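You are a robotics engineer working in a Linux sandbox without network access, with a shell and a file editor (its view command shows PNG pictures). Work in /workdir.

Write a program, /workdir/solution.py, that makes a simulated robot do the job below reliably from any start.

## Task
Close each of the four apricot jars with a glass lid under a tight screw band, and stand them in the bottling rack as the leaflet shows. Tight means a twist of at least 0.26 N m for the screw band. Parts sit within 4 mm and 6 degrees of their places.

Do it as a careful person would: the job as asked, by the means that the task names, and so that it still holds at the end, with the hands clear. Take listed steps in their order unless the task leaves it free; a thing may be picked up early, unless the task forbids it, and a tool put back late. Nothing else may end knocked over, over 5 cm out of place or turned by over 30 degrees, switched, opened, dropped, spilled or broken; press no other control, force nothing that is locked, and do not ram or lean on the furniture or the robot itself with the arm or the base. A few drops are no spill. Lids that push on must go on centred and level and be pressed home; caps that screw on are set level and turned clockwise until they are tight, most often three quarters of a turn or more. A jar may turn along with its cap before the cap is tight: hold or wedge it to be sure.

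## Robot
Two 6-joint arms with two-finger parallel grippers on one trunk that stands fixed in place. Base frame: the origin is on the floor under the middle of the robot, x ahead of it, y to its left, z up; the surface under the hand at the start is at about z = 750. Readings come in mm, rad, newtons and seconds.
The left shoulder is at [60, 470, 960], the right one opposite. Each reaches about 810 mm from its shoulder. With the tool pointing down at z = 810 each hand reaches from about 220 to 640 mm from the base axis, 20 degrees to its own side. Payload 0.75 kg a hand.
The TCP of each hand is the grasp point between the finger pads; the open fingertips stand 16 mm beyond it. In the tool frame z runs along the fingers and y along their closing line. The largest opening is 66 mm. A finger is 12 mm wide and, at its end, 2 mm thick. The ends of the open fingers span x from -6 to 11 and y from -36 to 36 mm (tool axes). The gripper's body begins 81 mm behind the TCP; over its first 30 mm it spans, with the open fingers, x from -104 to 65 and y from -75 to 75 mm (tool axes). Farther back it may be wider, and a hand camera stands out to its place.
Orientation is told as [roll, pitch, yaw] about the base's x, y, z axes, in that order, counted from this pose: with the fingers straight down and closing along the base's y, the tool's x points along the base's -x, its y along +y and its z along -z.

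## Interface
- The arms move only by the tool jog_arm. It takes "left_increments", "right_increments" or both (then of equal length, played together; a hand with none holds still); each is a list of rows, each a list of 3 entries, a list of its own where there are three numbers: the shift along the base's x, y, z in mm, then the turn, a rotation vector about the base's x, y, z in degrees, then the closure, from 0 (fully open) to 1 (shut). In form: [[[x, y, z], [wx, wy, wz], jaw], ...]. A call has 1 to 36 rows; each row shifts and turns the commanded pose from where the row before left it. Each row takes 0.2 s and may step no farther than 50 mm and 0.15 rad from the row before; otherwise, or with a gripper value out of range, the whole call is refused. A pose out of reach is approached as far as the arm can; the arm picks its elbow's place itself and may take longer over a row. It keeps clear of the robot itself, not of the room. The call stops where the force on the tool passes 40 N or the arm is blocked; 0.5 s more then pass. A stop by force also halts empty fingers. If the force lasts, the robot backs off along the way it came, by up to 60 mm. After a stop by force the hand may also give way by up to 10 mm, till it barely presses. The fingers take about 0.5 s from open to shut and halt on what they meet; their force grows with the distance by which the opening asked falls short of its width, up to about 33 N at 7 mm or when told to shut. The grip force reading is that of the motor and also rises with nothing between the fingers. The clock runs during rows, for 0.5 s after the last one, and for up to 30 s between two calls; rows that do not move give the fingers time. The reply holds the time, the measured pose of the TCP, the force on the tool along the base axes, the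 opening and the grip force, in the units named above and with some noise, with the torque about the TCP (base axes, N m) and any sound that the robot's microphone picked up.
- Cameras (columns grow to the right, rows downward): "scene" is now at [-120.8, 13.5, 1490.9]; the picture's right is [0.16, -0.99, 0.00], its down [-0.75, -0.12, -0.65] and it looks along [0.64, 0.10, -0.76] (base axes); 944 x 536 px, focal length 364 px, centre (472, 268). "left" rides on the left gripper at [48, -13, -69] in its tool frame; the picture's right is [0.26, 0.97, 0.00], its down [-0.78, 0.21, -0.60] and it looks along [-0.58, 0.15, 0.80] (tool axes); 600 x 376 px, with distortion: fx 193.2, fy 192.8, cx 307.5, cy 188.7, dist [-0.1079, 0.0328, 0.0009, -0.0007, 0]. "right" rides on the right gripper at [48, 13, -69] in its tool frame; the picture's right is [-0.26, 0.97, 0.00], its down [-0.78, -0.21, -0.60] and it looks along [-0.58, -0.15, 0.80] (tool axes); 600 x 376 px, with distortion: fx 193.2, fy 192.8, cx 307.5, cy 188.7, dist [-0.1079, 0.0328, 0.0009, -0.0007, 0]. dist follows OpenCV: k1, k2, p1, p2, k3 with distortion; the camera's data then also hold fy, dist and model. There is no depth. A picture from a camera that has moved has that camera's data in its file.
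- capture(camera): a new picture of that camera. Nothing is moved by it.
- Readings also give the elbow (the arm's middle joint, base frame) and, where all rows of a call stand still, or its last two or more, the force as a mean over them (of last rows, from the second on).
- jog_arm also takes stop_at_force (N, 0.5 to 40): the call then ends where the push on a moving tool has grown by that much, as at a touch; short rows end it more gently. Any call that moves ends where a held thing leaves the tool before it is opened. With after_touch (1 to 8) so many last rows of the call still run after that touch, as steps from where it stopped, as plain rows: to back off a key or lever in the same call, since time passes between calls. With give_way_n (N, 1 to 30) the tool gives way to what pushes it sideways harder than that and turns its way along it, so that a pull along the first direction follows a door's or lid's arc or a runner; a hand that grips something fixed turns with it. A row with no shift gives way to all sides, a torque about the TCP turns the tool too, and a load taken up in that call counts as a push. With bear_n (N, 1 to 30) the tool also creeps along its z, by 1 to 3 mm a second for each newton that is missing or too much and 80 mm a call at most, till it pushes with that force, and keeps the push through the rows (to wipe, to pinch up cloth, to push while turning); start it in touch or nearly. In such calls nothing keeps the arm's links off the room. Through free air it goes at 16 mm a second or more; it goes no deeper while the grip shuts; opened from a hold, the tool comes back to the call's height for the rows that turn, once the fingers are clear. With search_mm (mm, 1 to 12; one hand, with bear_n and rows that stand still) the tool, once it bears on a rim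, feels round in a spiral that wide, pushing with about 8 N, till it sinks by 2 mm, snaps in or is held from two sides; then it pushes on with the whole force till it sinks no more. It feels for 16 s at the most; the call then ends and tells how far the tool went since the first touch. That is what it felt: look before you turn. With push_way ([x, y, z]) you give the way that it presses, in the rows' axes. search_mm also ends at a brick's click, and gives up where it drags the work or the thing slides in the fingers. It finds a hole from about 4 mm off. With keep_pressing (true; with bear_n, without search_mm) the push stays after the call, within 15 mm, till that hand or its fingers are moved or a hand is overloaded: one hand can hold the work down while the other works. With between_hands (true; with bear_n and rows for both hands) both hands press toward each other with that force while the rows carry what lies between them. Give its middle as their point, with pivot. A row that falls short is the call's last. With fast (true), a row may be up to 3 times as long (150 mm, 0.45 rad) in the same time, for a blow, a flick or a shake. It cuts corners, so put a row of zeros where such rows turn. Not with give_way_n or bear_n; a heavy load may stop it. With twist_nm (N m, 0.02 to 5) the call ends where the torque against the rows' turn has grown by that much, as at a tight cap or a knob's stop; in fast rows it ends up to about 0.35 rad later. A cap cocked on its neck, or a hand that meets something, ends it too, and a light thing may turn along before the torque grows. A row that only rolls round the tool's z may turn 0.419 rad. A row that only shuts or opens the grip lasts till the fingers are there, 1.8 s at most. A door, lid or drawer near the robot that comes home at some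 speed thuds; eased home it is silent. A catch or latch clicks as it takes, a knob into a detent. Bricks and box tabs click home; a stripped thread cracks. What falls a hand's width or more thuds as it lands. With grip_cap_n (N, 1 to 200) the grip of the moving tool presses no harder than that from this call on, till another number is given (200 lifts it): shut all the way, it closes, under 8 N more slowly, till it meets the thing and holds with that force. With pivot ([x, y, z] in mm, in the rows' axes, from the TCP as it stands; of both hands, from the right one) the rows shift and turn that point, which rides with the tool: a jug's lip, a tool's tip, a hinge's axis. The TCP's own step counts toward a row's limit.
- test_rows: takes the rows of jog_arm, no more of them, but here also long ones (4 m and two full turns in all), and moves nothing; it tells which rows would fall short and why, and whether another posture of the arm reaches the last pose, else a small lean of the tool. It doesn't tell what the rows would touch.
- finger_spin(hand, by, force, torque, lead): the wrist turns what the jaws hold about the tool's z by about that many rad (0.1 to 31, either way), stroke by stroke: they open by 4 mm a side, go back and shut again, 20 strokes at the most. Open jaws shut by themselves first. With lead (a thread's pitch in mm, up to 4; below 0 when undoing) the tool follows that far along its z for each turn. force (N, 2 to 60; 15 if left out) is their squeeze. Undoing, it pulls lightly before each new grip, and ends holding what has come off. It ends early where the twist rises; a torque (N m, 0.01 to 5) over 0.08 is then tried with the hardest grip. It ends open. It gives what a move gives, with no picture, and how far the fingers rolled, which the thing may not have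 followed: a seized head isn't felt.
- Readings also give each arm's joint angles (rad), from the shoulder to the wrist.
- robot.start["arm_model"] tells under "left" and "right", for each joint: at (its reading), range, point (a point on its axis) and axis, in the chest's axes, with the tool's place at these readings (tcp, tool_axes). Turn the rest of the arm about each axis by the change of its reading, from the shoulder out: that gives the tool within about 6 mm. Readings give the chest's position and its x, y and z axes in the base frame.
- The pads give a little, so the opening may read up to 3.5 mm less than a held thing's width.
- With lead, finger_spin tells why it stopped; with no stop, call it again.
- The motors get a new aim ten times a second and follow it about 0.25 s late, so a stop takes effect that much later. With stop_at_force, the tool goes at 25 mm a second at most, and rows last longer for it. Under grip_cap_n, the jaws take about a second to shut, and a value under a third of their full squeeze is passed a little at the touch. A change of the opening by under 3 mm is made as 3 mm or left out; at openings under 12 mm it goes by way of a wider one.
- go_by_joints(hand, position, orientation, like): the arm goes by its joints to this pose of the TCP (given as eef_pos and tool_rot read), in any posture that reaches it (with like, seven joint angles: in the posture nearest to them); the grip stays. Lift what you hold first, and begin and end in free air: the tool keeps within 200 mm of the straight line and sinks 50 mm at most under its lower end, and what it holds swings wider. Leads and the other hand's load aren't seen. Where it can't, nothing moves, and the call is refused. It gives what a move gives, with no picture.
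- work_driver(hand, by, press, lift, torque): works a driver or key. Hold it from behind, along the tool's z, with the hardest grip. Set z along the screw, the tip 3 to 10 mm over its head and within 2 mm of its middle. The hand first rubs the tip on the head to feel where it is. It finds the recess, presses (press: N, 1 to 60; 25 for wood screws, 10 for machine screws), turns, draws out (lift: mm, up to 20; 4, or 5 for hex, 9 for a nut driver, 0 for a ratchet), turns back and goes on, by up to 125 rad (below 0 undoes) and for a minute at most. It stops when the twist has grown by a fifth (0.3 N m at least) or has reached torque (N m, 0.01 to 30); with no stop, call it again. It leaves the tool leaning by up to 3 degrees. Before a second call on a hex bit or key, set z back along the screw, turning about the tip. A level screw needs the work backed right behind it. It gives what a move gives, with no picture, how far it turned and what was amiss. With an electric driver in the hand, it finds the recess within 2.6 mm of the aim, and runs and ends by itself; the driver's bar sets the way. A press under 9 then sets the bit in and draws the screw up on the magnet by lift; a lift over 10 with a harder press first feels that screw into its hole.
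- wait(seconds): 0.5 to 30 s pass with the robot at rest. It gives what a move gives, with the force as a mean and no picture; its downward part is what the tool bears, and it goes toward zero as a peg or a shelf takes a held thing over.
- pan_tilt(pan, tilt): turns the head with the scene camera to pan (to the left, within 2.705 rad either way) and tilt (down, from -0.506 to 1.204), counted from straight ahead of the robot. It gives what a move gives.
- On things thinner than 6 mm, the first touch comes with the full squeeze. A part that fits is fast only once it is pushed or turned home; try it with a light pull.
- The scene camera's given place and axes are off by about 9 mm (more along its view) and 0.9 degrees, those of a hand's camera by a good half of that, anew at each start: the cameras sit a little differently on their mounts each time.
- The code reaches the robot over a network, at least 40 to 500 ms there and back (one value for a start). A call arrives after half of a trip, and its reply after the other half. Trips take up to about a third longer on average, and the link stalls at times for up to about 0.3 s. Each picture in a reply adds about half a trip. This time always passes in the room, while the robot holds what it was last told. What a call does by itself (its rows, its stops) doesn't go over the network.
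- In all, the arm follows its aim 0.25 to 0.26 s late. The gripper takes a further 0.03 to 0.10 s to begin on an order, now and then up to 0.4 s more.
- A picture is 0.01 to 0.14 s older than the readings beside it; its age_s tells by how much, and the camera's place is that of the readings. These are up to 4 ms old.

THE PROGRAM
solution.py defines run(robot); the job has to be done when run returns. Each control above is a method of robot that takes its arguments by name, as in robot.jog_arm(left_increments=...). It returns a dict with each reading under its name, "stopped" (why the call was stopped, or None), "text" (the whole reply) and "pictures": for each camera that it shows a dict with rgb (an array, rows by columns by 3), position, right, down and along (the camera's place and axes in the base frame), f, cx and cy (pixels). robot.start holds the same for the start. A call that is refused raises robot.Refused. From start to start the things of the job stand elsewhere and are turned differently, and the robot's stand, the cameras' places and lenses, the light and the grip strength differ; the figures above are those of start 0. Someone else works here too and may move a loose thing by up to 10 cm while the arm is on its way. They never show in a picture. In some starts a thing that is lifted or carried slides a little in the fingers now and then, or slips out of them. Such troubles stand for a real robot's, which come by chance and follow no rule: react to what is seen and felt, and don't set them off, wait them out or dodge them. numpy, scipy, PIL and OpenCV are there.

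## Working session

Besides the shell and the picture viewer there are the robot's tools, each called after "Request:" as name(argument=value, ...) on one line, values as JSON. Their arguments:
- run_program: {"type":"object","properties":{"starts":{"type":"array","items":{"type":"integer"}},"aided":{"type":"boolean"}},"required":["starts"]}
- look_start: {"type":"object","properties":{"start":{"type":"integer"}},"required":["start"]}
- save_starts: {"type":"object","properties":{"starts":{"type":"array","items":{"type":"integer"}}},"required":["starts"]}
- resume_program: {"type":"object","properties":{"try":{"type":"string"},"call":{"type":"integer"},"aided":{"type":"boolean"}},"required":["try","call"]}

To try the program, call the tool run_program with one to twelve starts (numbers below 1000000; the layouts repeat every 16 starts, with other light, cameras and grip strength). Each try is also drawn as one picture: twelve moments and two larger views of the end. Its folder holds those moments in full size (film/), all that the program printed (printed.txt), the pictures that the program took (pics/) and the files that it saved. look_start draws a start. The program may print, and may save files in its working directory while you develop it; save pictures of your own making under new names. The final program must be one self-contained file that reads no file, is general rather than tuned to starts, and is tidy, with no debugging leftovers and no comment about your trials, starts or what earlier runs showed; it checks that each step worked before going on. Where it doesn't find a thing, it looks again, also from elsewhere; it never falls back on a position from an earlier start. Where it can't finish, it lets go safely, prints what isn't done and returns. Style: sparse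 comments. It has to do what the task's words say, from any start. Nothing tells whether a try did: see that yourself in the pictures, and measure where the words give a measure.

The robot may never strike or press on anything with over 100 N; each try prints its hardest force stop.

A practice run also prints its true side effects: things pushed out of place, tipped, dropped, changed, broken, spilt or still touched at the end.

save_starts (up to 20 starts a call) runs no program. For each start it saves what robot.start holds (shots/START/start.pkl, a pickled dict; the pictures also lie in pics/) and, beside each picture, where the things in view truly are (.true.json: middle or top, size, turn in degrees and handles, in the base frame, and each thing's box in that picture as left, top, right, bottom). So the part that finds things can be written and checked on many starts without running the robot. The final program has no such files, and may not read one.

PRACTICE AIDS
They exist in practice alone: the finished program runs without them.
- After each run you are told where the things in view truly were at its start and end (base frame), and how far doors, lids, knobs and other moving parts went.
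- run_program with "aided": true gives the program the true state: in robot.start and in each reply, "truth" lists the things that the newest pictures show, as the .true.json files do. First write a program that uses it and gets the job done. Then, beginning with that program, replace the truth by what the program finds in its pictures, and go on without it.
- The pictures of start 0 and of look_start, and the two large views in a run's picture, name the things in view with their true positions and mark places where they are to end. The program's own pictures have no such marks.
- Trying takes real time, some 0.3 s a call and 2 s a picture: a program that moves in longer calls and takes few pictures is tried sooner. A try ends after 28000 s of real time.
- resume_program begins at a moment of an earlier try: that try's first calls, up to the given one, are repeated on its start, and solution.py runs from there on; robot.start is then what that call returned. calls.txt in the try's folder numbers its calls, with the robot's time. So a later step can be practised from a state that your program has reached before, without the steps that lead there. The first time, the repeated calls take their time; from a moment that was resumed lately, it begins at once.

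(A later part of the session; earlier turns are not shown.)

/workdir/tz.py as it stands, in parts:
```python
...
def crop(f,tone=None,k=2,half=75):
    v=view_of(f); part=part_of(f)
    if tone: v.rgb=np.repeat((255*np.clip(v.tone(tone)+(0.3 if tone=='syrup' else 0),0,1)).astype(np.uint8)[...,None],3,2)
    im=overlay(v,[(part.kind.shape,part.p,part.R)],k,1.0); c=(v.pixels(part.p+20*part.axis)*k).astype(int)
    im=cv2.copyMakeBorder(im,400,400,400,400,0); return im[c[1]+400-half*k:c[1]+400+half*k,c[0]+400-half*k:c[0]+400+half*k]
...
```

```bash
cd /workdir && cat src/parts.py
```

```text
TABLE, BOARD = 750.0, 762.0
STAND_FRONT, STAND_TOP = 195, 836
NEAR = 300
CONTENTS = [(25.8, -34), (25.8, 18), (20.7, 32.6)]
FILLING = [(26, -38.5), (27, -34.5), (27, 17), (21.5, 26)]
NECK = [(25, 29), (25, 41.5)]
KNOB = [(14.9, 1), (15.4, 10)]
FLANGE = [(23.8, -4), (23.7, 2.2)]
SKIRT = [(28.3, -8.3), (28.7, 8.5)]


def jar_shape(eye):
    """From the side: the filling and the bare neck. From above: the fruit's sides and the syrup in the mouth."""
    steep = (eye[2] - 42) / np.hypot(*eye[:2])
    if steep < 0.25 and np.linalg.norm(eye) < NEAR:
        body, neck, level = contour(FILLING, eye), contour(NECK, eye), circle(21.5, 32)
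        level = level[level[:, 2] @ eye > 0.4 * np.hypot(*eye[:2])]
        return [("any", body[body[:, 0, 2] < 26]), ("any", level), ("faint", neck[neck[:, 0, 2] > 29])]
    body, lit = contour(CONTENTS, eye), circle(*CONTENTS[-1])
    if steep > 0.5:
        lit[lit[:, 2] @ eye > 0.12 * np.hypot(*eye[:2]), 0, 2] = 42
    return [("orange", body[body[:, 0, 2] < 24]), ("syrup", lit)]


def lid_shape(eye):
    return [("green", contour(KNOB, eye)), ("any", contour(FLANGE, eye))]


def band_shape(eye):
    if eye[2] < -12:
        skirt, hem = contour(SKIRT, eye), circle(*SKIRT[0])
        hem[:, 2] = -UP
        return [("gold", skirt[skirt[:, 0, 2] > -8]), ("gold", hem[hem[:, 0] @ (eye * [1, 1, 0]) > 28 ** 2])]
    brink = circle(28.2, 9)
    brink = brink[(brink[:, 2] @ eye > 28 + 0.2 * np.linalg.norm(eye)) & (25 < eye[2] < NEAR)]
    return [("gold", contour(SKIRT, eye)), ("any", brink)] + [("any", circle(17.9, 9))] * int(eye[2] > 25)


class Kind:
    """A sort of part: its size, its looks, and its grips: heights of pads and fingertips along its axis, and a cost."""

    def __init__(self, name, radius, half, tone, profile, outline, hold, cover=None, cover_at=0):
        self.name, self.radius, self.half, self.tone, self.profile = name, radius, half, tone, profile
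        self.outline, self.cover, self.cover_at = outline, cover, cover_at
        self.top = 56 if cover else half
        self.opening, self.widths, *self.grips = hold
        self.mass = 0.25 if tone == "orange" else 0.0

    def shape(self, eye):
        if not self.cover:
            return self.outline(eye)
        body, lift = contour(self.profile, eye), np.outer([1, 0, 0], UP * self.cover_at)
        cover = [(tone, line + lift) for tone, line in self.cover.outline(eye - lift[0])]
        from_above = 0.75 * np.linalg.norm(eye) < eye[2] < NEAR
        return cover if from_above else cover[:2] + [("orange", body[body[:, 0, 2] < 17])]


BY_BODY_OR_NECK = 66, (46, 61), (11, -1, 0), (35.5, 29, 1.2)
LID = Kind("glass lid", 24.5, 10, "green", KNOB, lid_shape, (46, (28, 35.5), (7.5, 3.2, 0)))
BAND = Kind("screw band", 28.5, 9, "gold", SKIRT, band_shape, (66, (51, 59), (3, -4, 0)))
OPEN = Kind("open jar", 29, 42, "orange", CONTENTS, jar_shape, BY_BODY_OR_NECK)
LIDDED = Kind("jar with a lid", 29, 42, "orange", CONTENTS[:2], None, BY_BODY_OR_NECK, LID, 46)
BANDED = Kind("jar with a loose band", 29, 42, "orange", CONTENTS[:2], None, BY_BODY_OR_NECK[:3], BAND, 46)
CLOSED = Kind("closed jar", 29, 42, "orange", CONTENTS[:2], None, (66, (51, 61), (42, 31, 0), (11, -1, 1.2)), BAND, 40)


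def swivel(a, b):
    """The least turn that takes one direction to another."""
    swing = cross(a, b)
    return turn((unit(swing) if np.abs(swing).max() > 1e-6 else LEVEL[0]) * np.arccos(np.clip(a @ b, -1, 1)))


class Part:
    def __init__(self, kind, p, axis=UP, score=0.0):
        self.kind, self.p, self.axis, self.score = kind, np.asarray(p, float), np.asarray(axis, float), score
        self.seen_closely = False

    @property
    def R(self):
        return swivel(UP, self.axis)

    @property
    def tilt(self):
        return np.degrees(np.arccos(np.clip(self.axis[2], -1, 1)))

    @property
    def flat(self):
        return abs(self.tilt - 90) < 0.3

    def cover(self):
        return Part(self.kind.cover, self.p + self.kind.cover_at * self.axis, self.axis)

    def pivoted(self, height, way, angle):
        """This part, turned about a line through its axis at some height."""
        axis = turn(way * angle) @ self.axis
        return Part(self.kind, self.p + height * (self.axis - axis), axis)

    def bounds(self):
        return [(self.kind.radius, -self.kind.half), (self.kind.radius, self.kind.top)]

    def carried_to(self, p, R):
        """This part, given in a frame, where that frame has this pose."""
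        return Part(self.kind, p + R @ self.p, R @ self.axis)

    def hull(self, view, profile=None, grow=0):
        """The part's silhouette in a picture, as a polygon."""
        profile = profile or self.kind.profile
        rings = np.vstack([circle(r + grow, h + grow * np.sign(h - 5), 20)[:, 0] for r, h in profile])
        return cv2.convexHull(np.int32(view.pixels(rings @ self.R.T + self.p).clip(-2000, 2000) * 8))[:, 0]

    def hide(self, view, grow=3):
        profile = [(27, -40), (27, 21), (22, 35)] if self.kind is OPEN else self.bounds()
        cv2.fillConvexPoly(view.clear, self.hull(view, profile, grow), 0, shift=3)

    def likeness(self, view):
        """How well the part's colour fills its silhouette and ends there, from 0 to 1."""
        outer = self.hull(view, grow=10)
        low = np.maximum(outer.min(0) // 8, 0)
        window = tuple(slice(a, max(a, b)) for a, b in zip(low[::-1], outer.max(0)[::-1] // 8 + 1))
        tone, clear = view.tone(self.kind.tone)[window], view.clear[window]
        zones = np.zeros(clear.shape, np.uint8)
        if not zones.size:
            return 0.0
        layers = [(outer, 1), (self.hull(view, grow=2), 0), (self.hull(view, grow=-1.5), 2)]
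        if self.kind is BAND:
            hole = (17.9, 9) if (view.p - self.p) @ self.axis > -12 else (27, -9)
            layers.append((self.hull(view, [hole]), 0))
        if self.kind.cover:
            layers.append((self.hull(view, [(28.5, 22), (28.5, 55)]), 0))
        for polygon, zone in layers:
            cv2.fillConvexPoly(zones, polygon - 8 * low, zone, shift=3)
        inside, around = (tone[(zones == zone) & (clear > 0)] for zone in (2, 1))
        return float(inside.sum() / (len(inside) + 0.1 * (zones == 2).sum() + 1) - around.sum() / (len(around) + 1))

    def evidence(self, view):
        """How well colour and edges bear this part out, from 0 to 2."""
        if self.kind.cover and np.linalg.norm(view.p - self.p) < NEAR:
            return 0.8 * self.cover().evidence(view) + 0.4 * max(self.likeness(view), 0.2)
        offset, weight, _, seen = match(view, self.kind.shape, self.p, self.R, 2.2)
        score = self.likeness(view) + (weight * np.exp(-0.5 * offset ** 2)).sum() / (seen.sum() + 8)
        return score * ramp(self.cover().likeness(view), 0.1, 0.4) if self.kind.cover else score

    def fitted(self, view, freedom, blur):
        """A copy that lies on the picture's edges; blur is how many mm it may be off to begin with."""
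        scale = view.focal[0] / np.linalg.norm(self.p - view.p)
        reaches = np.maximum(blur * scale * np.array([1.5, 1, 0.6, 0.3, 0.1, 0]), 2.2)
        p, R = align(view, self.kind.shape, self.p, self.R, (self.p, self.R), freedom, reaches)[:2]
        part = Part(self.kind, p, R[:, 2])
        part.score = part.evidence(view)
        return part

    def stays(self, view, least_score=0.6):
        here = self.fitted(view, freedom(15, 0.05, 0.05, self.axis), 6)
        return here.score > least_score and np.linalg.norm(here.p - self.p) < 10


def freedom(across, height, degrees, axis=UP):
    """The stiffness with which a part is tied to a guess. One that lies on its side is free to swivel."""
    level = unit(cross(UP, axis) + [1e-6, 0, 0])
    ways = np.array([level, cross(axis, level), axis])
    play = np.radians([degrees, degrees if axis[2] > 0.7 else 15, 0.03]) * LEVER
    stiffness = np.diag(1 / np.array([across, across, height, 1, 1, 1]) ** 2)
    stiffness[3:, 3:] = (ways.T / play ** 2) @ ways
    return stiffness


def point_under(view, pixels, z):
    """Where the rays of pixels meet a level plane."""
    wanted = xy = (np.asarray(pixels) - view.middle) / view.focal
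    for _ in range(12):
        rays = np.insert(xy, 2, 1, axis=-1) @ view.R.T
        xy = xy + 0.8 * (wanted - (view.pixels(view.p + rays) - view.middle) / view.focal)
    return view.p + rays * (z - view.p[2]) / np.minimum(rays[..., 2:], -0.01)


def plan_grid(middle, half_x, half_y, step, z):
    x, y = np.meshgrid(np.arange(-half_x, half_x + 1, step), np.arange(-half_y, half_y + 1, step), indexing="ij")
    return np.stack([x + middle[0], y + middle[1], z + 0 * x], -1)


def find_rectangle(view, image, grid, half_x, half_y, yaws):
    """The place and turn of the rectangle in which a picture stands out most from what is around it."""
    step, best = grid[1, 0, 0] - grid[0, 0, 0], (-np.inf,)
    plan = view.at(image, view.pixels(grid))
    span = step * int(np.hypot(half_x, half_y) / step + 6)
    for yaw in np.radians(yaws):
        local = plan_grid([0, 0], span, span, step, 0) @ turn(UP * yaw)
        depth = np.minimum(half_x - np.abs(local[..., 0]), half_y - np.abs(local[..., 1]))
        kernel = np.sign(depth) * (np.abs(depth) < 20)
        kernel = kernel / np.where(kernel > 0, (kernel > 0).sum(), (kernel < 0).sum())
        merit = cv2.filter2D(plan, -1, kernel, borderType=cv2.BORDER_REPLICATE)
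        if merit.max() > best[0]:
            best = merit.max(), grid.reshape(-1, 3)[merit.argmax()], turn(UP * yaw)
    return best


def settle(view, thing, across, degrees, reaches):
    """Slides a fixture on its level till it lies on the picture's edges. Gives the share of them found."""
    stiffness = np.diag(1 / np.array([across, across, 0.01, 0.01, 0.01, np.radians(degrees) * LEVER]) ** 2)
    thing.p, thing.R, hits, seen, _ = align(view, thing.shape, thing.p, thing.R, (thing.p, thing.R), stiffness, reaches)
    return hits / (seen + 20)


def board_colour(view, board):
    spots = view.pixels(plan_grid([0, 0], 135, 350, 12, 0).reshape(-1, 3) @ board.R.T + board.p)
    colours = view.at(view.raw, spots)[0][view.at(view.clear, spots)[0] > 0]
    return np.median(colours, 0) if len(colours) > 50 else view.white


def find_board(view):
    grid = plan_grid([550, 0], 350, 750, 5, BOARD)
    light, red, yellow = cv2.split(view.raw - np.median(view.at(view.raw, view.pixels(grid[20:-20, 50:-50])), (0, 1)))
    pale = ramp(red + yellow, 0, -0.25) * ramp(light, -0.4, 0)
    _, p, R = find_rectangle(view, pale, grid, 150, 370, np.arange(-30, 31, 2))
    board = Fixture(board_shape, p, R)
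    view.balance(board_colour(view, board))
    return board, sight(view, [board], 9, 1, (6, 5, 4, 3, 2.5), 4)


def find_rack(view, board):
    grid = plan_grid(board.p, 200, 420, 4, BOARD + 12)
    _, p, R = find_rectangle(view, view.tone("metal"), grid, 88, 88, np.arange(-45, 45, 5))
    tries = [Fixture(rack_shape, [p[0] + dx, p[1] + dy, BOARD], R) for dx in (-8, 0, 8) for dy in (-6, 6)]
    shares = [settle(view, rack, 10, 5, (4, 3, 3, 2.5)) for rack in tries]
    return tries[np.argmax(shares)], max(shares)


def table_span(view, board):
    """How far the table reaches to the right and left of the board's middle; the floor is orange."""
    local = plan_grid([0, 0], 250, 900, 5, TABLE - BOARD)
    plan = cv2.GaussianBlur(view.at(view.tone("orange"), view.pixels(local @ board.R.T + board.p)), (0, 0), 3)
    y = local[0, np.median(plan, 0) > 0.22, 1]
    return max(y[y < -400], default=-900), min(y[y > 400], default=900)


def keep_to_table(view, room):
    """Hides what is beside or far behind the table, and the robot's own stand."""
    size, (right, left) = view.clear.shape[::-1], room.span
    pixels = np.dstack(np.meshgrid(*(np.arange(1.5, n, 4) for n in size)))
    x, y, _ = cv2.split((point_under(view, pixels, TABLE) - room.board.p) @ room.board.R)
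    unhidden = point_under(view, pixels, STAND_TOP)[..., 0] > STAND_FRONT - 5 if view.p[0] < STAND_FRONT else True
    view.clear &= cv2.resize(np.uint8((np.abs(x) < 400) & (right + 5 < y) & (y < left - 5) & unhidden), size)


def find_cloth(view, grid):
    """Points on the surface of the big khaki heap, which is hidden from further search."""
    disc = cv2.getStructuringElement(cv2.MORPH_ELLIPSE, (23, 23))
    khaki = np.uint8(cv2.GaussianBlur(view.tone("khaki"), (0, 0), 1.5) > 0.4) & view.clear
    heap = cv2.morphologyEx(cv2.morphologyEx(khaki, cv2.MORPH_CLOSE, disc[8:15, 8:15]), cv2.MORPH_OPEN, disc)
    view.clear &= 1 - heap
    plan = view.at(heap, view.pixels(grid + UP * 10))
    depth = cv2.distanceTransform(plan, cv2.DIST_L2, 3) * (grid[1, 0, 0] - grid[0, 0, 0])
    points = grid * [1, 1, 0] + UP * (TABLE + np.minimum(20 + 1.2 * depth, 115))[..., None]
    return points[::5, ::5][plan[::5, ::5] > 0]


def over_board(board, p):
    """How far inside the board's edge a point lies, and the way out."""
    local = (p - board.p) @ board.R
    depths = [150, 370] - np.abs(local[:2])
    nearest = depths.argmin()
    return depths[nearest], board.R[:, nearest] * np.sign(local[nearest])


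def resting_poses(view, kind, pixel, room):
    """The ways in which a part that shows at this pixel may rest."""
    depth, out = over_board(room.board, point_under(view, pixel, BOARD + kind.half))
    levels = (BOARD, depth > -10), (TABLE, depth < -5)
    ways = [(UP, z + kind.half) for z, possible in levels if possible]
    if kind in (LID, BAND) and -kind.radius - 8 < depth < 10:
        ways += [(turn(cross(UP, out) * a) @ UP, TABLE + 3 + kind.half + 14 * a) for a in (0.33, 0.6)]
    if kind in (OPEN, CLOSED):
        ground = (BOARD if depth > -15 else TABLE) + kind.radius
        rests = [(0, ground), (0.3, ground + (11 if depth > 30 else 0)), (0.55, ground + 16)]
        if np.abs((point_under(view, pixel, BOARD + 55) - room.rack.p) @ room.rack.R)[:2].max() < 95:
            rests += [(rise, BOARD + 56) for rise in (-0.35, 0.01, 0.3, 0.7)] + [(1.17, BOARD + 66)]
            ways += [(UP, BOARD + 46), (UP, BOARD + 73)]
        ways += [(turn(UP * a) @ [np.cos(rise), 0, np.sin(rise)], z)
                 for a in np.arange(12) * np.pi / 6 for rise, z in rests]
    middle = np.mean(kind.profile, 0)[1] * (kind is not OPEN)
    return [Part(kind, point_under(view, pixel, z + middle * axis[2]) - middle * axis, axis) for axis, z in ways]


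def overlaps(room, part):
    """Whether a part would reach into the board or the rack."""
    low = part.tilt < 0.5 and part.p[2] - part.kind.half < BOARD - 6
    in_rack = np.abs((part.p - room.rack.p) @ room.rack.R) < [80, 80, 45]
    return in_rack.all() or low and over_board(room.board, part.p)[0] > 9 - part.kind.radius


def best_fit(view, poses, blur, room):
    """The best of several guesses at a part's pose. Standing level is the likeliest, then lying flat."""
    def fit(part):
        if part.tilt < 0.5:
            found = part.fitted(view, freedom(15, 0.05, 0.05), blur)
            found.axis = UP
        elif part.flat:
            found = part.fitted(view, freedom(15, 0.05, 0.05, part.axis), blur)
            found.axis = unit(found.axis * [1, 1, 0])
            found.score -= 0.06
        else:
            found = part.fitted(view, freedom(15, 3, 8, part.axis), blur)
            found.score -= 0.2 + 0.008 * abs(found.tilt - part.tilt) + 0.1 * (45 < found.tilt < 65)
        # From afar, an open jar that lies along the line of sight looks much like one that stands.
        ray = found.p - view.p
        if part.kind is OPEN and np.linalg.norm(ray) > NEAR:
            found.score -= 0.16 * ramp(abs(found.axis @ unit(ray * [1, 1, 0])), 0.78, 0.9)
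        found.score -= 0.3 * overlaps(room, found)
        return found

    def promise(part):
        looks = part.likeness(view) + (0.5 * part.cover().likeness(view) if part.kind.cover else 0)
        return looks + (part.tilt < 0.5) + 0.1 * part.flat - 0.3 * overlaps(room, part)

    found = [max(map(fit, sorted(poses, key=promise)[-9:]), key=lambda part: part.score)]
    if found[0].tilt > 55:
        found.append(fit(Part(found[0].kind, found[0].p - 10 * found[0].axis, found[0].axis * [-1, -1, 1])))
    return max(found, key=lambda part: part.score)


def find_parts(view, kind, room, grid, most, least_score):
    """Finds parts of one kind over a stretch of the table, and hides them from further search."""
    step, found = grid[1, 0, 0] - grid[0, 0, 0], []
    pixels = view.pixels(grid + UP * kind.half)
    untried = np.ones(grid.shape[:2], np.float32)
    for _ in range(most + 4):
        plan = view.at(view.tone(kind.tone), pixels) * view.at(view.clear, pixels)
        width = kind.profile[0][0] / step
        blob, around = (cv2.GaussianBlur(plan, (0, 0), size * width) for size in (0.8, 2))
        merit = (blob - 0.8 * around) * untried
        spot = np.unravel_index(merit.argmax(), merit.shape)
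        if merit[spot] < 0.06 or len(found) >= most:
            break
        cv2.circle(untried, spot[::-1], int(25 / step), 0, -1)
        part = best_fit(view, resting_poses(view, kind, pixels[spot], room), 8, room)
        if part.score > least_score:
            found.append(part)
            part.hide(view, 1)
    return found
```

```bash
cd /workdir && cat src/plan.py
```

```text
FINGER_BALLS = [(13.5, 1, 3.5, 2.5), (8, 2, 3.5, 3.5), (0, 4, 3.5, 5), (-11, 7, 4, 7), (-26, 11, 5, 11),
                (-45, 17, 6, 17), (-68, 14, 6, 20)]
BODY_BALLS = [(x, y, -96, 22) for x in (-18, 18) for y in (-58, -28, 0, 28, 58)] + [
    (50, -10, -82, 21), (50, 10, -82, 21), (52, 0, -105, 20), (-80, 0, -113, 32), (0, 0, -140, 44), (0, 0, -195, 44)]
FALLEN_GRIPS = [(11, -1, 0), (-8, -20, 0.8), (8, None, 1.0)]
WRIST, REACH = 199.7, 596
STATION = np.array([320, 0, TABLE + 42])


def hand_balls(opening, held=None):
    """Balls (x, y, z, radius) in the tool's frame that enclose a hand and what it holds."""
    balls = BODY_BALLS + [(a * x, b * (opening / 2 + y), z, r)
                          for z, y, x, r in FINGER_BALLS for a in (-1, 1) for b in (-1, 1)]
    if held:
        (radius, low), (_, high) = held.bounds()
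        rings = np.vstack([circle(radius, h, 10)[:, 0] for h in np.linspace(low, high, 3)])
        balls = balls + [(*point, 1) for point in rings @ held.R.T + held.p]
    return np.array(balls, float)


def box_gap(points, middle, R, half):
    beyond = np.abs((points - middle) @ R) - half
    return np.linalg.norm(np.maximum(beyond, 0), axis=-1) + np.minimum(beyond.max(-1), 0)


class Room:
    """What the hands have to keep clear of."""

    def __init__(self, board, rack):
        self.board, self.rack = board, rack
        self.parts, self.cloth, self.span = [], np.zeros((0, 3)), (-900, 900)
        self.whim = 0.0

    def ground_gap(self, points):
        board = box_gap(points, self.board.p - 6 * UP, self.board.R, [150, 370, 6])
        own_stand = box_gap(points, 0 * UP, LEVEL, [STAND_FRONT, 600, STAND_TOP])
        return np.minimum(np.minimum(board, own_stand), points[..., 2] - TABLE)

    def thing_gap(self, points, radii, spare):
        folded = np.abs((points - self.rack.p) @ self.rack.R)
        gap = np.minimum(box_gap(folded, 0, LEVEL, [84, 84, 33]), box_gap(folded, [0, 87, 0], LEVEL, [40, 9, 45]))
        behind_board = (points - self.board.p) @ self.board.R @ [0.9, 0, -0.42] - 170
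        gap = np.minimum(gap, np.maximum(-behind_board, TABLE + 60 - points[..., 2]))
        low, high = points.reshape(-1, 3).min(0) - 110, points.reshape(-1, 3).max(0) + 110
        for part in self.parts:
            if part not in spare and (low < part.p).all() and (part.p < high).all():
                offset = points - part.p
                along = offset @ part.axis
                across = np.sqrt(np.maximum((offset ** 2).sum(-1) - along ** 2, 0)) - part.kind.radius
                along = np.maximum(along - part.kind.top, -along - part.kind.half)
                outside = np.hypot(np.maximum(across, 0), np.maximum(along, 0))
                gap = np.minimum(gap, outside + np.minimum(np.maximum(across, along), 0))
        if not len(self.cloth):
            return gap - radii
        soft = cKDTree(self.cloth).query(points, distance_upper_bound=90)[0] - 8 - radii
        return np.minimum(gap - radii, np.maximum(soft, 4 + 0.1 * soft))

    def gaps(self, p, R, balls, spare=()):
        """For poses of a hand: its distances from the ground and from things."""
        points = p[:, None] + balls[:, :3] @ R.transpose(0, 2, 1)
        return (self.ground_gap(points) - balls[:, 3]).min(1), self.thing_gap(points, balls[:, 3], spare).min(1)

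    def clearance(self, arm, p, R):
        return np.min(self.gaps(p[None], R[None], hand_balls(arm.width, arm.held)))

    def cup(self, i):
        return self.rack.p + self.rack.R @ [*CUPS[i], 46]

    def level_at(self, p):
        return BOARD if over_board(self.board, p)[0] > 0 else TABLE


class Pose:
    """A planned pose of a tool, and the way by which it is approached and left."""

    def __init__(self, arm, p, R, way, depth, cost):
        self.arm, self.p, self.R, self.way, self.depth, self.cost = arm, p, R, way, depth, cost


def ways_out(R):
    """Directions between straight up and straight back in which the fingers slide off what they straddle."""
    way = UP - R[:, :, 2]
    return unit(way - R[:, :, 1] * (way * R[:, :, 1]).sum(1, keepdims=True))


def wrist_bend(*postures):
    """How far the wrist stays from straight, where the arm can't follow a line."""
    bends = np.array(postures)[:, 4]
    return max(bends.min(), -bends.max())


def best_pose(room, arm, p, R, way, cost, opening, spare, depth=8, reach=REACH):
    """The best of many tool poses that is clear and within reach, or None. The fingers straddle a part by depth."""
    away, back = p - arm.chain.shoulder, depth + 42
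    ahead, radial = unit((R[:, :, 2] - R[:, :, 0]) * [1, 1, 0]), unit(away * [1, 1, 0])
    stretch = np.maximum(*(np.linalg.norm(away + s * way - WRIST * R[:, :, 2], axis=1) for s in (0, back)))
    cost = (cost + 0.3 * (1 - (ahead * radial).sum(1)) + 1.5 * np.abs(cross(radial, R[:, :, 2])[:, 2])
            + ramp(stretch, 570, REACH) * 0.4 + room.whim * CHANCE.random(len(p)))
    kept = np.flatnonzero((stretch < reach) & (R[:, 2, 2] < 0.05) & (cost < 9))
    if not len(kept):
        return None
    p, R, way, cost, balls = p[kept], R[kept], way[kept], cost[kept], hand_balls(opening)
    ground, things = np.min([room.gaps(p + s * way, R, balls, spare) for s in (0, back / 2, back)], 0)
    cost = cost + 2.5 * ramp(things, 22, 2) ** 2 + 2 * ramp(things, 4, 2)
    best = None
    for i in np.argsort(cost):
        if best and best.cost <= cost[i]:
            break
        q = arm.posture(p[i], R[i]) if ground[i] > 1 and things[i] > 2 else None
        if q is not None:
            out, found = arm.solve(p[i] + back * way[i], R[i], q)
            travel = np.minimum(q - arm.chain.low, arm.chain.high - q).min()
            if found and np.abs(out - q).max() < 0.7 and travel > 0.04 and wrist_bend(q, out) > 0.17:
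                awkward = 3 * ramp(travel, 0.1, 0.04) + ramp(wrist_bend(q, out), 0.35, 0.17)
                best = cheapest([best, Pose(arm, p[i], R[i], way[i], depth, cost[i] + awkward)])
    return best


def grip_poses(part, pads, tips, spin, pitch):
    """Tool poses that take a part, the fingers closing square to its axis and leaning from it by pitch.
    With no height given for the fingertips, they end just past the axis."""
    R = part.R @ Rotation.from_euler("ZY", np.c_[spin, -pitch]).as_matrix() @ TOOL_DOWN
    cos, sin = np.cos(pitch), np.sin(pitch)
    past = np.full(len(pitch), 7.0) if tips is None else (pads - tips - 6 * np.abs(sin)) / cos
    beyond = np.clip(16 - past, 2, 14)
    forward = 2.5 * cos + 4 * sin * ramp(beyond, 8, 14)
    return part.p + pads * part.axis - beyond[:, None] * R[:, :, 2] + forward[:, None] * cross(R[:, :, 1], part.axis), R


def in_frame(part, p, R):
    return part.carried_to(-p @ R, R.T)


def plan_placing(room, arm, held, place, spare, axis=UP, reach=REACH):
    """The best tool pose at which a part, given in the tool's frame, has this place and axis, or None."""
    spins = Rotation.from_euler("Z", np.arange(0, 360, 6)[:, None], degrees=True).as_matrix()
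    R = swivel(UP, axis) @ spins @ held.R.T
    cost = (1 - axis[2]) * 3 * (1 + R[:, 2, 2])
    ways = np.tile(UP, (len(R), 1))
    return best_pose(room, arm, place - R @ held.p, R, ways, cost, held.kind.opening, spare, reach=reach)


def plan_grasp(room, arms, part, place, spare, axis=UP):
    """The best grasp after which a part can be set down at a place with this axis, or None."""
    kind, best, lying = part.kind, None, part.tilt > 55
    pitches = np.radians(np.arange(-88, 89, 8) if lying else np.arange(-40, 73, 8))
    spin, which = (a.ravel() for a in np.meshgrid(np.radians(np.arange(0, 360, 10)), np.arange(len(pitches))))
    under = [other for other in spare if np.linalg.norm((other.p - part.p)[:2]) < 30]
    for (pads, tips, penalty), arm in itertools.product(FALLEN_GRIPS if lying else kind.grips, arms):
        if np.linalg.norm(part.p - arm.chain.shoulder) > REACH + WRIST + 20 or best and best.cost < penalty:
            continue
        costs = penalty + (0.4 * pitches ** 2 + 0.2 * np.abs(pitches)) * axis[2]
        for i, (p, R) in enumerate(zip(*grip_poses(part, pads, tips, 0 * pitches, pitches))):
            placing = plan_placing(room, arm, in_frame(part, p, R), place, [part, *spare], axis, REACH - 12)
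            costs[i] += placing.cost if placing else np.inf
        p, R = grip_poses(part, pads, tips, spin, pitches[which])
        lean = np.arccos(np.clip(-R[:, 2, 2], -1, 1))
        cost = costs[which] + lean ** 2 + 0.4 * lean
        depth = kind.radius + 14 if lying else kind.top - tips
        best = cheapest([best, best_pose(room, arm, p, R, ways_out(R), cost, kind.opening, [part, *under], depth)])
    return best


def cheapest(plans):
    return min(filter(None, plans), key=lambda plan: plan.cost, default=None)


def plan_screwing(room, arms, jar, spare):
    """A pose in which one hand holds a jar from the side while the other turns its band from above, or None."""
    R = Rotation.from_euler("ZY", [(yaw, -77) for yaw in range(0, 360, 6)], degrees=True).as_matrix() @ TOOL_DOWN
    return cheapest(best_pose(room, holder, jar + 11 * UP - 5 * R[:, :, 2], R, -R[:, :, 2], 0, 66, spare)
                    for holder, turner in (arms, arms[::-1])
                    if np.linalg.norm(jar + (52 + WRIST) * UP - turner.chain.shoulder) < REACH - 25)


def free_places(room, kind, near, spare):
    """Level places with room around them for a part, the best first, each with a cost."""
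    places = []
    for p in plan_grid([360, 0], 80, 400, 20, 0).reshape(-1, 3):
        p[2] = room.level_at(p) + kind.half
        free = room.thing_gap(np.array([p - (kind.half - 12) * UP]), 0, spare)[0]
        if abs(over_board(room.board, p)[0]) > 40 and free > 45:
            places.append((np.hypot(p[0] - near[0], (p[1] - near[1]) / 2) / 80 + 2 * ramp(free, 90, 45), p))
    return sorted(places, key=lambda place: place[0])


def choose_station(room, arms, spare):
    """A place for a jar where both hands can work on it, or None."""
    best = np.inf, None
    for cost, p in free_places(room, OPEN, STATION, spare):
        hold = plan_screwing(room, arms, p, spare) if cost < best[0] and abs(p[1]) < 130 else None
        if hold and cost + hold.cost < best[0]:
            best = cost + hold.cost, p
    return best[1]


def choose_bed(room, arms, jar):
    """A pose in which to lay a fallen jar so that a hand can then stand it up, or None."""
    for near in ([340, 130 * np.sign(jar.p[1])], [340, -130 * np.sign(jar.p[1])], [420, 250 * np.sign(jar.p[1])]):
        for _, place in free_places(room, jar.kind, near, [jar])[:1]:
            beds = [Part(jar.kind, place - (jar.kind.half - jar.kind.radius) * UP, turn(UP * angle)[0])
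                    for angle in np.arange(8) * np.pi / 4]
            for bed in sorted(beds, key=lambda bed: bed.axis @ unit(bed.p - nearest(arms, bed).chain.shoulder))[:5]:
                if plan_grasp(room, arms, jar, bed.p, [], bed.axis) and plan_grasp(room, arms, bed, place, [jar]):
                    return bed
    return None


def nearest(arms, part):
    return min(arms, key=lambda arm: np.linalg.norm(part.p - arm.chain.shoulder))


def choose_rest(room, arm, held):
    """A place out of the way where a hand can set down what it holds."""
    places = free_places(room, held.kind, [340, 200 * arm.sign], [])[:25]
    return next((p for _, p in places if plan_placing(room, arm, held, p, [])), None)


def most_urgent(room, arms, kind, place, spare):
    """The part of a kind to fetch next: one that is easy now and would be hard behind a full rack."""
    later = Room(room.board, room.rack)
    later.cloth, later.parts = room.cloth, [Part(CLOSED, room.cup(i)) for i in range(4)]
    choices = []
    for part in room.parts:
        now = part.kind is kind and plan_grasp(room, arms, part, place, spare)
        if now:
            then = plan_grasp(later, arms, part, place, spare)
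            choices.append((1.1 * now.cost - (then.cost if then else 9) + 2 * ramp(part.score, 1.0, 0.6), part))
    return min(choices, key=lambda choice: choice[0], default=(0, None))[1]


def joint_path(route):
    return np.vstack([np.linspace(a, b, int(np.abs(b - a).max() / 0.04) + 3) for a, b in zip(route, route[1:])])


def detours(room, arm, goal):
    """Ways to bend a route, as a cost and a change of its midway posture. A load goes round things rather than over."""
    middle = (arm.q + goal) / 2
    p, R = arm.pose(middle)
    sideways, bends = unit(cross(arm.pose(goal)[0] - arm.p, UP)), []
    for aside in (0, 45, -45, 90, -90, 140, -140, 190, -190) if arm.held and arm.held.kind is not CLOSED else ():
        q, found = arm.solve(p + aside * sideways, R, middle) if aside else (middle, True)
        if not aside or found and np.abs(q - middle).max() < 0.9 and arm.strain(q) < 9.7:
            track = np.array([arm.held.carried_to(*arm.pose(x)).p for x in joint_path([arm.q, q, goal])]) * [1, 1, 0]
            exposed = sum(room.thing_gap(track + z * UP, 25, ()) < 5 for z in (BOARD, BOARD + 55))
            exposed += 2 * (track[:, 0] < 270)
            lengths = np.linalg.norm(np.diff(track, axis=0), axis=1)
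            bends.append((lengths @ (0.5 + 1.5 * exposed[1:]) + 20 * bool(aside), q - middle))
    bends = bends[:1] + sorted(bends[1:], key=lambda bend: bend[0])[:2] or [(0, 0 * middle)]
    return [(cost + 500 * arch, bend - [0, arch, 0, 0, 0, 0]) for cost, bend in bends for arch in (0, 0.15, 0.35)]


def plan_travel(room, arm, p, R):
    """A clear way to a pose, or None: how far to rise, joint waypoints across, and how far to come down."""
    balls, goal = hand_balls(arm.width, arm.held), arm.posture(p, R)
    if goal is None:
        return None
    other_balls = np.array(BODY_BALLS, float)
    in_the_way = arm.partner.p + other_balls[:, :3] @ arm.partner.R.T

    def shortfall(route):
        places, axes = map(np.array, zip(*map(arm.pose, joint_path(route))))
        points = places[:, None] + balls[:, :3] @ axes.transpose(0, 2, 1)
        apart = np.linalg.norm(points[:, :, None] - in_the_way, axis=-1) - balls[:, 3:] - other_balls[:, 3]
        gaps = np.minimum(np.minimum(*room.gaps(places, axes, balls)), apart.min((1, 2)))
        wanted = np.minimum(*(gaps[end] + 0.25 * np.linalg.norm(places - places[end], axis=1) for end in (0, -1)))
        if gaps.min() < min(gaps[0], gaps[-1], 4) - 1.5:
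            return np.inf
        return (np.minimum(wanted, 30) - gaps).max() + np.maximum(12 - gaps[[0, -1]], 0).sum() / 2

    def above(q, p, R):
        raised = [(lift, *arm.solve(p + lift * UP, R, q)) for lift in (35, 70, 110, 160)]
        return [(0, q)] + [(lift, high) for lift, high, found in raised if found and wrist_bend(q, high) > 0.1]

    def stall(high):
        """Near full stretch the shoulder has to rise for the hand to come down, which it can't under a jar."""
        laden = bool(arm.held and arm.held.kind.mass)
        return 12000 * laden * ramp(arm.strain(goal), 9.7, 10.1) * max(high[1] - goal[1] - 0.045, 0)

    best = np.inf, None
    ways = itertools.product(above(arm.q, arm.p, arm.R), above(goal, p, R), detours(room, arm, goal))
    choices = [(rise + fall + cost + stall(last), rise, fall,
                [first, *[(first + last) / 2 + bend] * int(bend.any()), last])
               for (rise, first), (fall, last), (cost, bend) in ways]
    for effort, rise, fall, route in sorted(choices, key=lambda choice: choice[0]):
        if effort >= best[0]:
            break
        short = shortfall(route)
        if short < 16 and effort + 40 * max(short - 2, 0) < best[0]:
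            best = effort + 40 * max(short - 2, 0), (rise, route[1:], fall)
    return best[1]
```

```bash
cd /workdir && cat > mont.py <<'EOF'
import sys,cv2,numpy as np
def mont(files,out,cols=3,crop=None,scale=1):
    ims=[]
    for f in files:
        im=cv2.imread(f)
        if crop: im=im[crop[1]:crop[3],crop[0]:crop[2]]
        im=cv2.resize(im,None,fx=scale,fy=scale,interpolation=cv2.INTER_CUBIC)
        cv2.putText(im,f.split('/')[-1],(5,18),0,0.55,(0,255,255),2)
        ims.append(im)
    while len(ims)%cols: ims.append(ims[0]*0)
    cv2.imwrite(out,np.vstack([np.hstack(ims[i:i+cols]) for i in range(0,len(ims),cols)]))
EOF
python -c "
from mont import *
d='runs/056_start179/pics/'
mont([d+n+'.png' for n in ['527_left','529_left','535_left','548_left','549_left','550_left','779_left','782_left','791_left']],'/tmp/a.png',3,None,0.85)
d='runs/056_start185/pics/'
mont([d+n+'.png' for n in ['096_scene','117_scene','453_scene','675_scene']],'/tmp/b.png',2,(330,130,630,300),2.4)
mont([d+n+'.png' for n in ['100_left','102_left']],'/tmp/c.png',2)
"; sed -n '88,112p' runs/056_start185/calls.txt | tr '\n' ';'; echo; sed -n '478,505p' runs/056_start179/calls.txt | tr '\n' ';'
```

```text
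88 137.3 s jog_arm;89 139.7 s jog_arm;90 142.4 s jog_arm;91 143.7 s wait;92 145.4 s jog_arm;93 147.0 s jog_arm;94 148.1 s jog_arm;95 150.3 s go_by_joints;96 150.8 s capture;97 157.5 s jog_arm;98 159.7 s go_by_joints;99 160.2 s capture;100 162.6 s jog_arm;101 163.1 s capture;102 164.7 s jog_arm;103 166.7 s jog_arm;104 168.6 s jog_arm;105 170.6 s jog_arm;106 172.8 s jog_arm;107 174.6 s jog_arm;108 176.4 s jog_arm;109 176.9 s capture;110 179.3 s jog_arm;111 180.3 s jog_arm;112 182.1 s go_by_joints;
478 827.4 s jog_arm;479 829.5 s go_by_joints;480 830.1 s capture;481 832.6 s jog_arm;482 833.2 s capture;483 834.8 s jog_arm;484 836.3 s jog_arm;485 837.9 s jog_arm;486 839.6 s jog_arm;487 841.4 s jog_arm;488 842.0 s capture;489 844.5 s jog_arm;490 845.6 s jog_arm;491 847.7 s go_by_joints;492 849.0 s jog_arm;493 850.3 s wait;494 852.1 s jog_arm;495 853.8 s jog_arm;496 854.8 s jog_arm;497 857.0 s go_by_joints;498 857.5 s capture;499 859.5 s jog_arm;500 862.2 s go_by_joints;501 862.8 s capture;502 863.6 s capture;503 864.5 s capture;504 865.9 s jog_arm;505 868.6 s go_by_joints;
```

View /tmp/a.png

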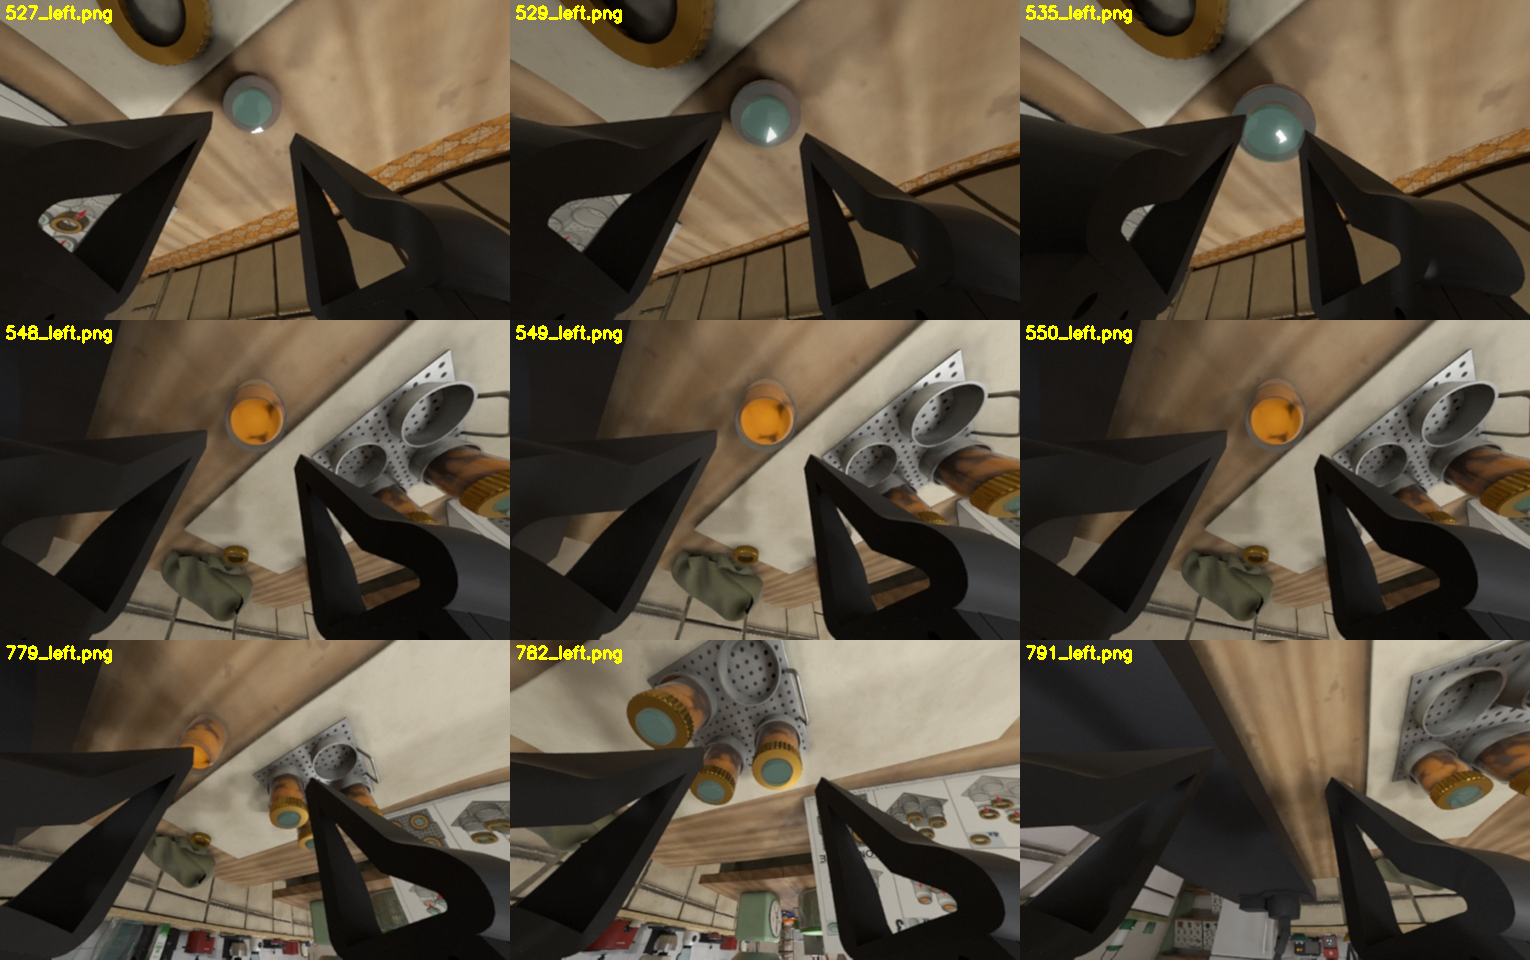

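View /tmp/b.png

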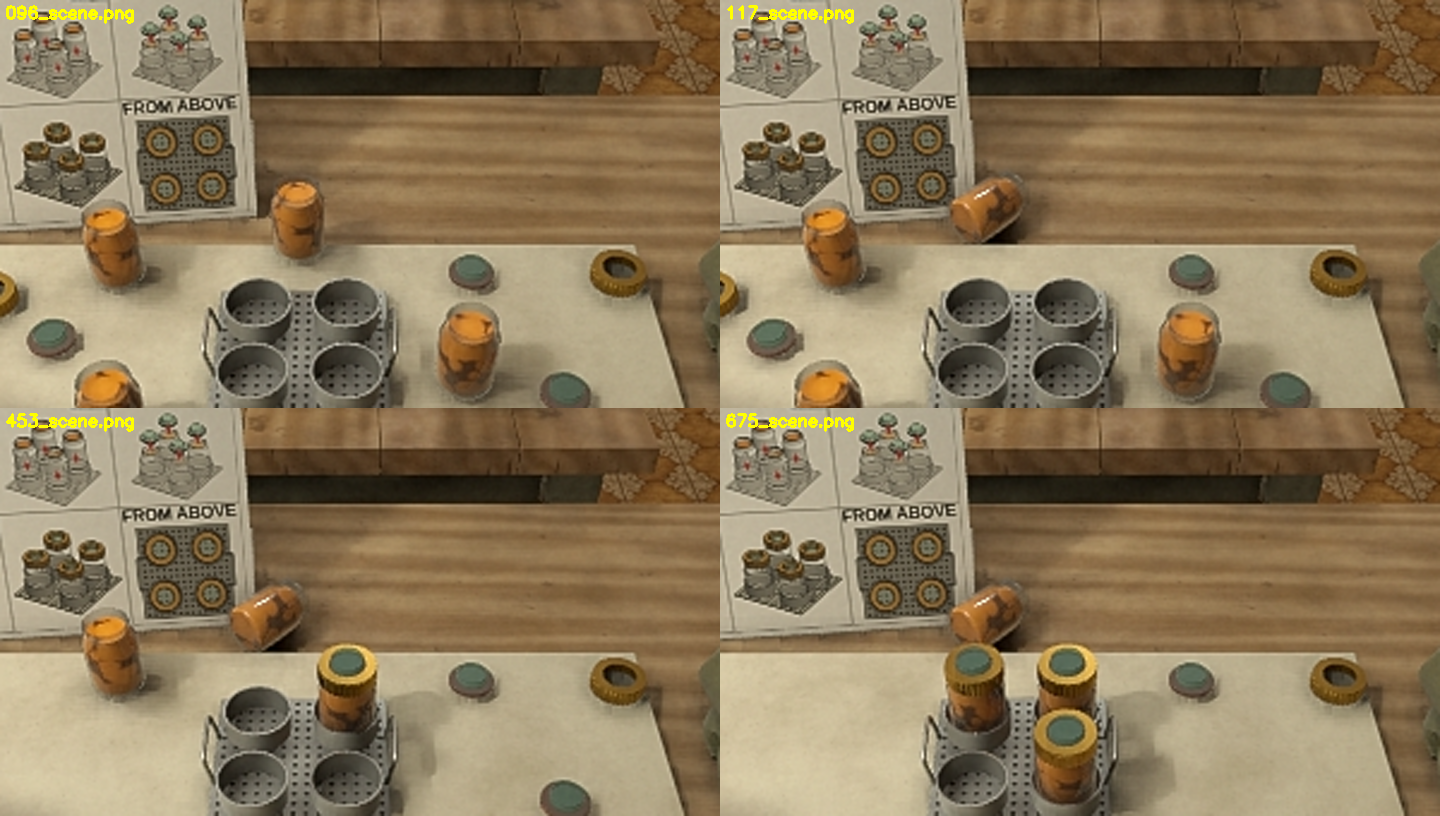

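```bash
cd /workdir && sed -n '70,97p' runs/056_start185/calls.txt | tr '\n' ';'; echo; python -c "
from mont import *
d='runs/056_start179/pics/'
mont([d+n+'.png' for n in ['545_scene','776_scene','1040_scene']],'/tmp/b.png',3,(280,300,400,390),4)
mont([d+n+'.png' for n in ['785_left','788_left','791_left','1049_left','1052_left','1055_left']],'/tmp/a.png',3,None,0.85)
"; cat src/arm.py | sed -n '/^class Arm/,$p'
```

```text
70 93.2 s jog_arm;71 95.5 s go_by_joints;72 96.0 s capture;73 97.3 s jog_arm;74 99.8 s go_by_joints;75 100.3 s capture;76 101.5 s jog_arm;77 104.6 s go_by_joints;78 116.0 s capture;79 117.0 s capture;80 124.2 s jog_arm;81 126.5 s go_by_joints;82 127.0 s capture;83 129.9 s jog_arm;84 130.4 s capture;85 132.5 s jog_arm;86 133.9 s jog_arm;87 135.2 s jog_arm;88 137.3 s jog_arm;89 139.7 s jog_arm;90 142.4 s jog_arm;91 143.7 s wait;92 145.4 s jog_arm;93 147.0 s jog_arm;94 148.1 s jog_arm;95 150.3 s go_by_joints;96 150.8 s capture;97 157.5 s jog_arm;
class Arm:
    """One arm, steered by the true pose of its tool against the friction of its joints."""

    def __init__(self, robot, side):
        self.robot, self.side = robot, side
        self.sign = 1 if side == "left" else -1
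        self.chain = Chain(robot.start["arm_model"][side], np.array(robot.start["chest position"]))
        self.trim = np.zeros(12)
        self.white = np.array([5, 0.04, 0.12])
        self.partner = self.held = None
        self.jaw, self.lag = 0.0, np.zeros(3)
        self.read(robot.start)
        self.aim = self.q + self.lead(self.q, 0)
        view = View(robot.start["pictures"][side])
        self.mount = (view.p - self.p) @ self.R, self.R.T @ view.R

    def read(self, reply):
        self.reply = reply
        p = np.array(reply[self.side + "_eef_pos"], float)
        R = Rotation.from_euler("xyz", reply[self.side + "_tool_rot"]).as_matrix() @ TOOL_DOWN
        self.q = self.chain.solve(p, R, np.array(reply[self.side + "_joint angles"])[JOINTS])[0]
        self.width = reply[self.side + "_grip_width"]
        self.p, self.R = self.pose(self.q)

    def pose(self, q):
        return self.chain.pose(q + self.trim[:6] / LEVER)

    def camera(self, q):
        """The true pose of the hand's camera at these joint readings, and its twist for each trim."""
        p, R, points, axes = self.chain.frames(q + self.trim[:6] / LEVER)
        place, axes_in_tool = twisted(*self.mount, self.trim[6:])
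        eye = p + R @ place
        joints = np.vstack([cross(axes, eye - points).T / LEVER, axes.T])
        return eye, R @ axes_in_tool, np.hstack([joints, np.kron(np.eye(2), R)])

    def view_of(self, picture):
        view = View(picture)
        R = view.R @ self.mount[1].T
        view.arm, view.q = self, self.chain.solve(view.p - R @ self.mount[0], R, self.q)[0]
        view.balance(self.white)
        self.locate(view)
        return view

    def locate(self, view):
        """Gives a view its camera's true pose and masks the fingers in it."""
        view.p, view.R, _ = self.camera(view.q)
        view.clear[:] = 1
        p, R = self.pose(view.q)
        for side in (-1, 1):
            corners = view.pixels((FINGER_OUTLINE + [0, self.width / 2, 0]) * [1, side, 1] @ R.T + p)
            rays = corners[[0, 2]] + 900 * unit(corners[4:] - corners[[0, 2]])
            cv2.fillConvexPoly(view.clear, cv2.convexHull(np.int32(np.vstack([corners[:4], rays]))), 0)

    def look(self):
        time.sleep(0.25)
        view = self.view_of(self.robot.capture(camera=self.side)["pictures"][self.side])
        self.q = view.q
        self.p, self.R = self.pose(self.q)
        return view

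    def solve(self, p, R, seed):
        offset = self.trim[:6] / LEVER
        q, found = self.chain.solve(p, R, seed + offset, offset)
        return q - offset, found and q[2] > 0.25

    def posture(self, p, R):
        """Joint readings for a pose with the forearm rolled as little as may be, or None."""
        away, ahead = p - self.chain.shoulder, R[:, 2] - R[:, 0]
        heading = np.arctan2(away[1], away[0])
        spin = (np.arctan2(ahead[1], ahead[0]) - heading + np.pi) % (2 * np.pi) - np.pi
        for bend in (1.0, -0.7):
            q, found = self.solve(p, R, np.array([-self.sign * heading, 0.5, 1.2, 0, bend, self.sign * 0.92 * spin]))
            if found and abs(q[3]) < 1.75:
                return q
        return None

    def strain(self, q):
        """The torque of the arm's own weight on its shoulder, N m."""
        return abs(self.chain.weight(q)[1])

    def lead(self, q, way):
        """How far the aim has to lead each joint, against gravity and friction, to move it one way (+1, -1 or 0)."""
        weight = self.chain.weight(q, self.held.kind.mass if self.held else 0)
        friction = np.array([1.8, 10.5 + 1.15 * abs(weight[1]), 6.2, 1, 2.2, 1.2])
        return (way * friction - weight * [0, 3.0, 1.7, 0, 5.5, 0]) / 1000

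    def facing(self, p, tilt=0.0, spin=0.0):
        """Tool axes at p: fingers leaning away from the shoulder by tilt, turned about the vertical by spin."""
        away = np.asarray(p)[:2] - self.chain.shoulder[:2]
        heading = np.arctan2(away[1], away[0]) + np.radians(spin)
        return turn(UP * heading) @ turn([0, -np.radians(tilt), 0]) @ TOOL_DOWN

    def order(self, control, **arguments):
        """Runs one of the robot's controls. Gives whether it ran to its end."""
        reply = control(**arguments)
        for arm in (self, self.partner):
            arm.read(reply)
        if reply["stopped"]:
            self.aim = self.q
        elif "out of reach" in reply["text"]:
            self.aim = self.q + self.lead(self.q, 0)
        else:
            return True
        return False

    def jog(self, rows, rest=0, **options):
        rows = rows + [[[0, 0, 0], [0, 0, 0], self.jaw]] * rest
        return self.order(self.robot.jog_arm, **{self.side + "_increments": rows}, **options)

    def steer(self, aim):
        """Takes a new aim for the joints. Gives the rows that lead there."""
        (p0, R0), (p1, R1), self.aim = self.chain.pose(self.aim), self.chain.pose(aim), aim
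        shift, spin = p1 - p0, turn_of(R1 @ R0.T)
        n = int(max(np.linalg.norm(shift) / 49, np.linalg.norm(spin) / 0.147)) + 1
        return [[(shift / n).tolist(), np.degrees(spin / n).tolist(), self.jaw]] * n

    def follow(self, path, rest=0, **options):
        """Plays joint waypoints, taking up each joint's dead band where it turns round."""
        q = self.q
        while path:
            rows = []
            while path and len(rows) < 27:
                goal = path.pop(0)
                moving = np.abs(goal - q) > 0.0005
                rows += self.steer(np.where(moving, goal + self.lead(goal, np.sign(goal - q)), self.aim))
                q = np.where(moving, goal, q)
            if not self.jog(rows, 0 if path else rest, **options):
                return False
        return True

    def swing(self, goal, splits=2):
        """Goes straight through joint space."""
        if not self.follow([self.q + 0.02 * (goal - self.q)]):
            return False
        before, self.aim, self.lag = self.aim, goal + self.lead(goal, np.sign(goal - self.q)), np.zeros(3)
        p, R = self.chain.pose(self.aim)
        angles = Rotation.from_matrix(R @ TOOL_DOWN).as_euler("xyz")
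        try:
            return self.order(self.robot.go_by_joints, hand=self.side, position=p.tolist(), orientation=angles.tolist(),
                              like=np.insert(goal, 2, 0).tolist())
        except self.robot.Refused:
            self.aim = before
            return splits > 0 and self.swing((self.q + goal) / 2, splits - 1) and self.swing(goal, splits - 1)

    def roll(self, angle, rest=0, **options):
        """Turns the last joint alone, as near to an angle as its range allows."""
        others = self.aim[:5]
        goal = np.r_[self.q[:5], np.clip(angle, self.chain.low[5] + 0.06, self.chain.high[5] - 0.06)]
        count = int(abs(goal[5] - self.q[5]) / 0.14) + 1
        free = self.follow(list(np.linspace(self.q, goal, count + 1)[1:]), rest, **options)
        if "torque" in (self.reply["stopped"] or ""):
            self.aim = np.r_[others, self.q[5]]
        return free

    def line(self, p, R, step=30.0):
        """Joint waypoints of a straight move that slows toward its end."""
        shift, spin = p - self.p, turn_of(R @ self.R.T)
        n = int(max(np.linalg.norm(shift) / step, np.linalg.norm(spin) / 0.12)) + 1
        parts = list(np.arange(1, n) / n) + ([1 - 0.35 / n, 1 - 0.08 / n] if n > 1 else []) + [1]
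        q, path = self.q, []
        for s in parts:
            q, found = self.solve(self.p + s * shift, turn(s * spin) @ self.R, q)
            if not found:
                return None
            path.append(q)
        return path

    def move(self, p, R=None, step=30.0, rest=0, **options):
        path = self.line(np.asarray(p, float), self.R if R is None else R, step)
        return bool(path) and self.follow(path, rest, **options)

    def point(self, tip):
        return self.p + self.R @ tip

    def close_in(self, target, R, way, stages, tip=(0, 0, 0)):
        """Brings a point of the tool toward a target in stages, each of which makes up for the last one's miss."""
        for back in stages:
            if not self.move(target + back * way + self.lag - R @ tip, R, 14, rest=2):
                return False
            miss = target + back * way - self.point(tip)
            self.lag = np.clip(self.lag + 0.8 * miss, -5, 5)
        return True

    def grip(self, opening):
        """Works the fingers, with each joint aimed at the middle of its dead band so that it doesn't creep."""
        rows = self.steer(self.q + self.lead(self.q, 0))
        self.jaw = float(np.clip(1 - opening / 66, 0, 1))
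        self.jog(rows, rest=2)
        return self.width
```

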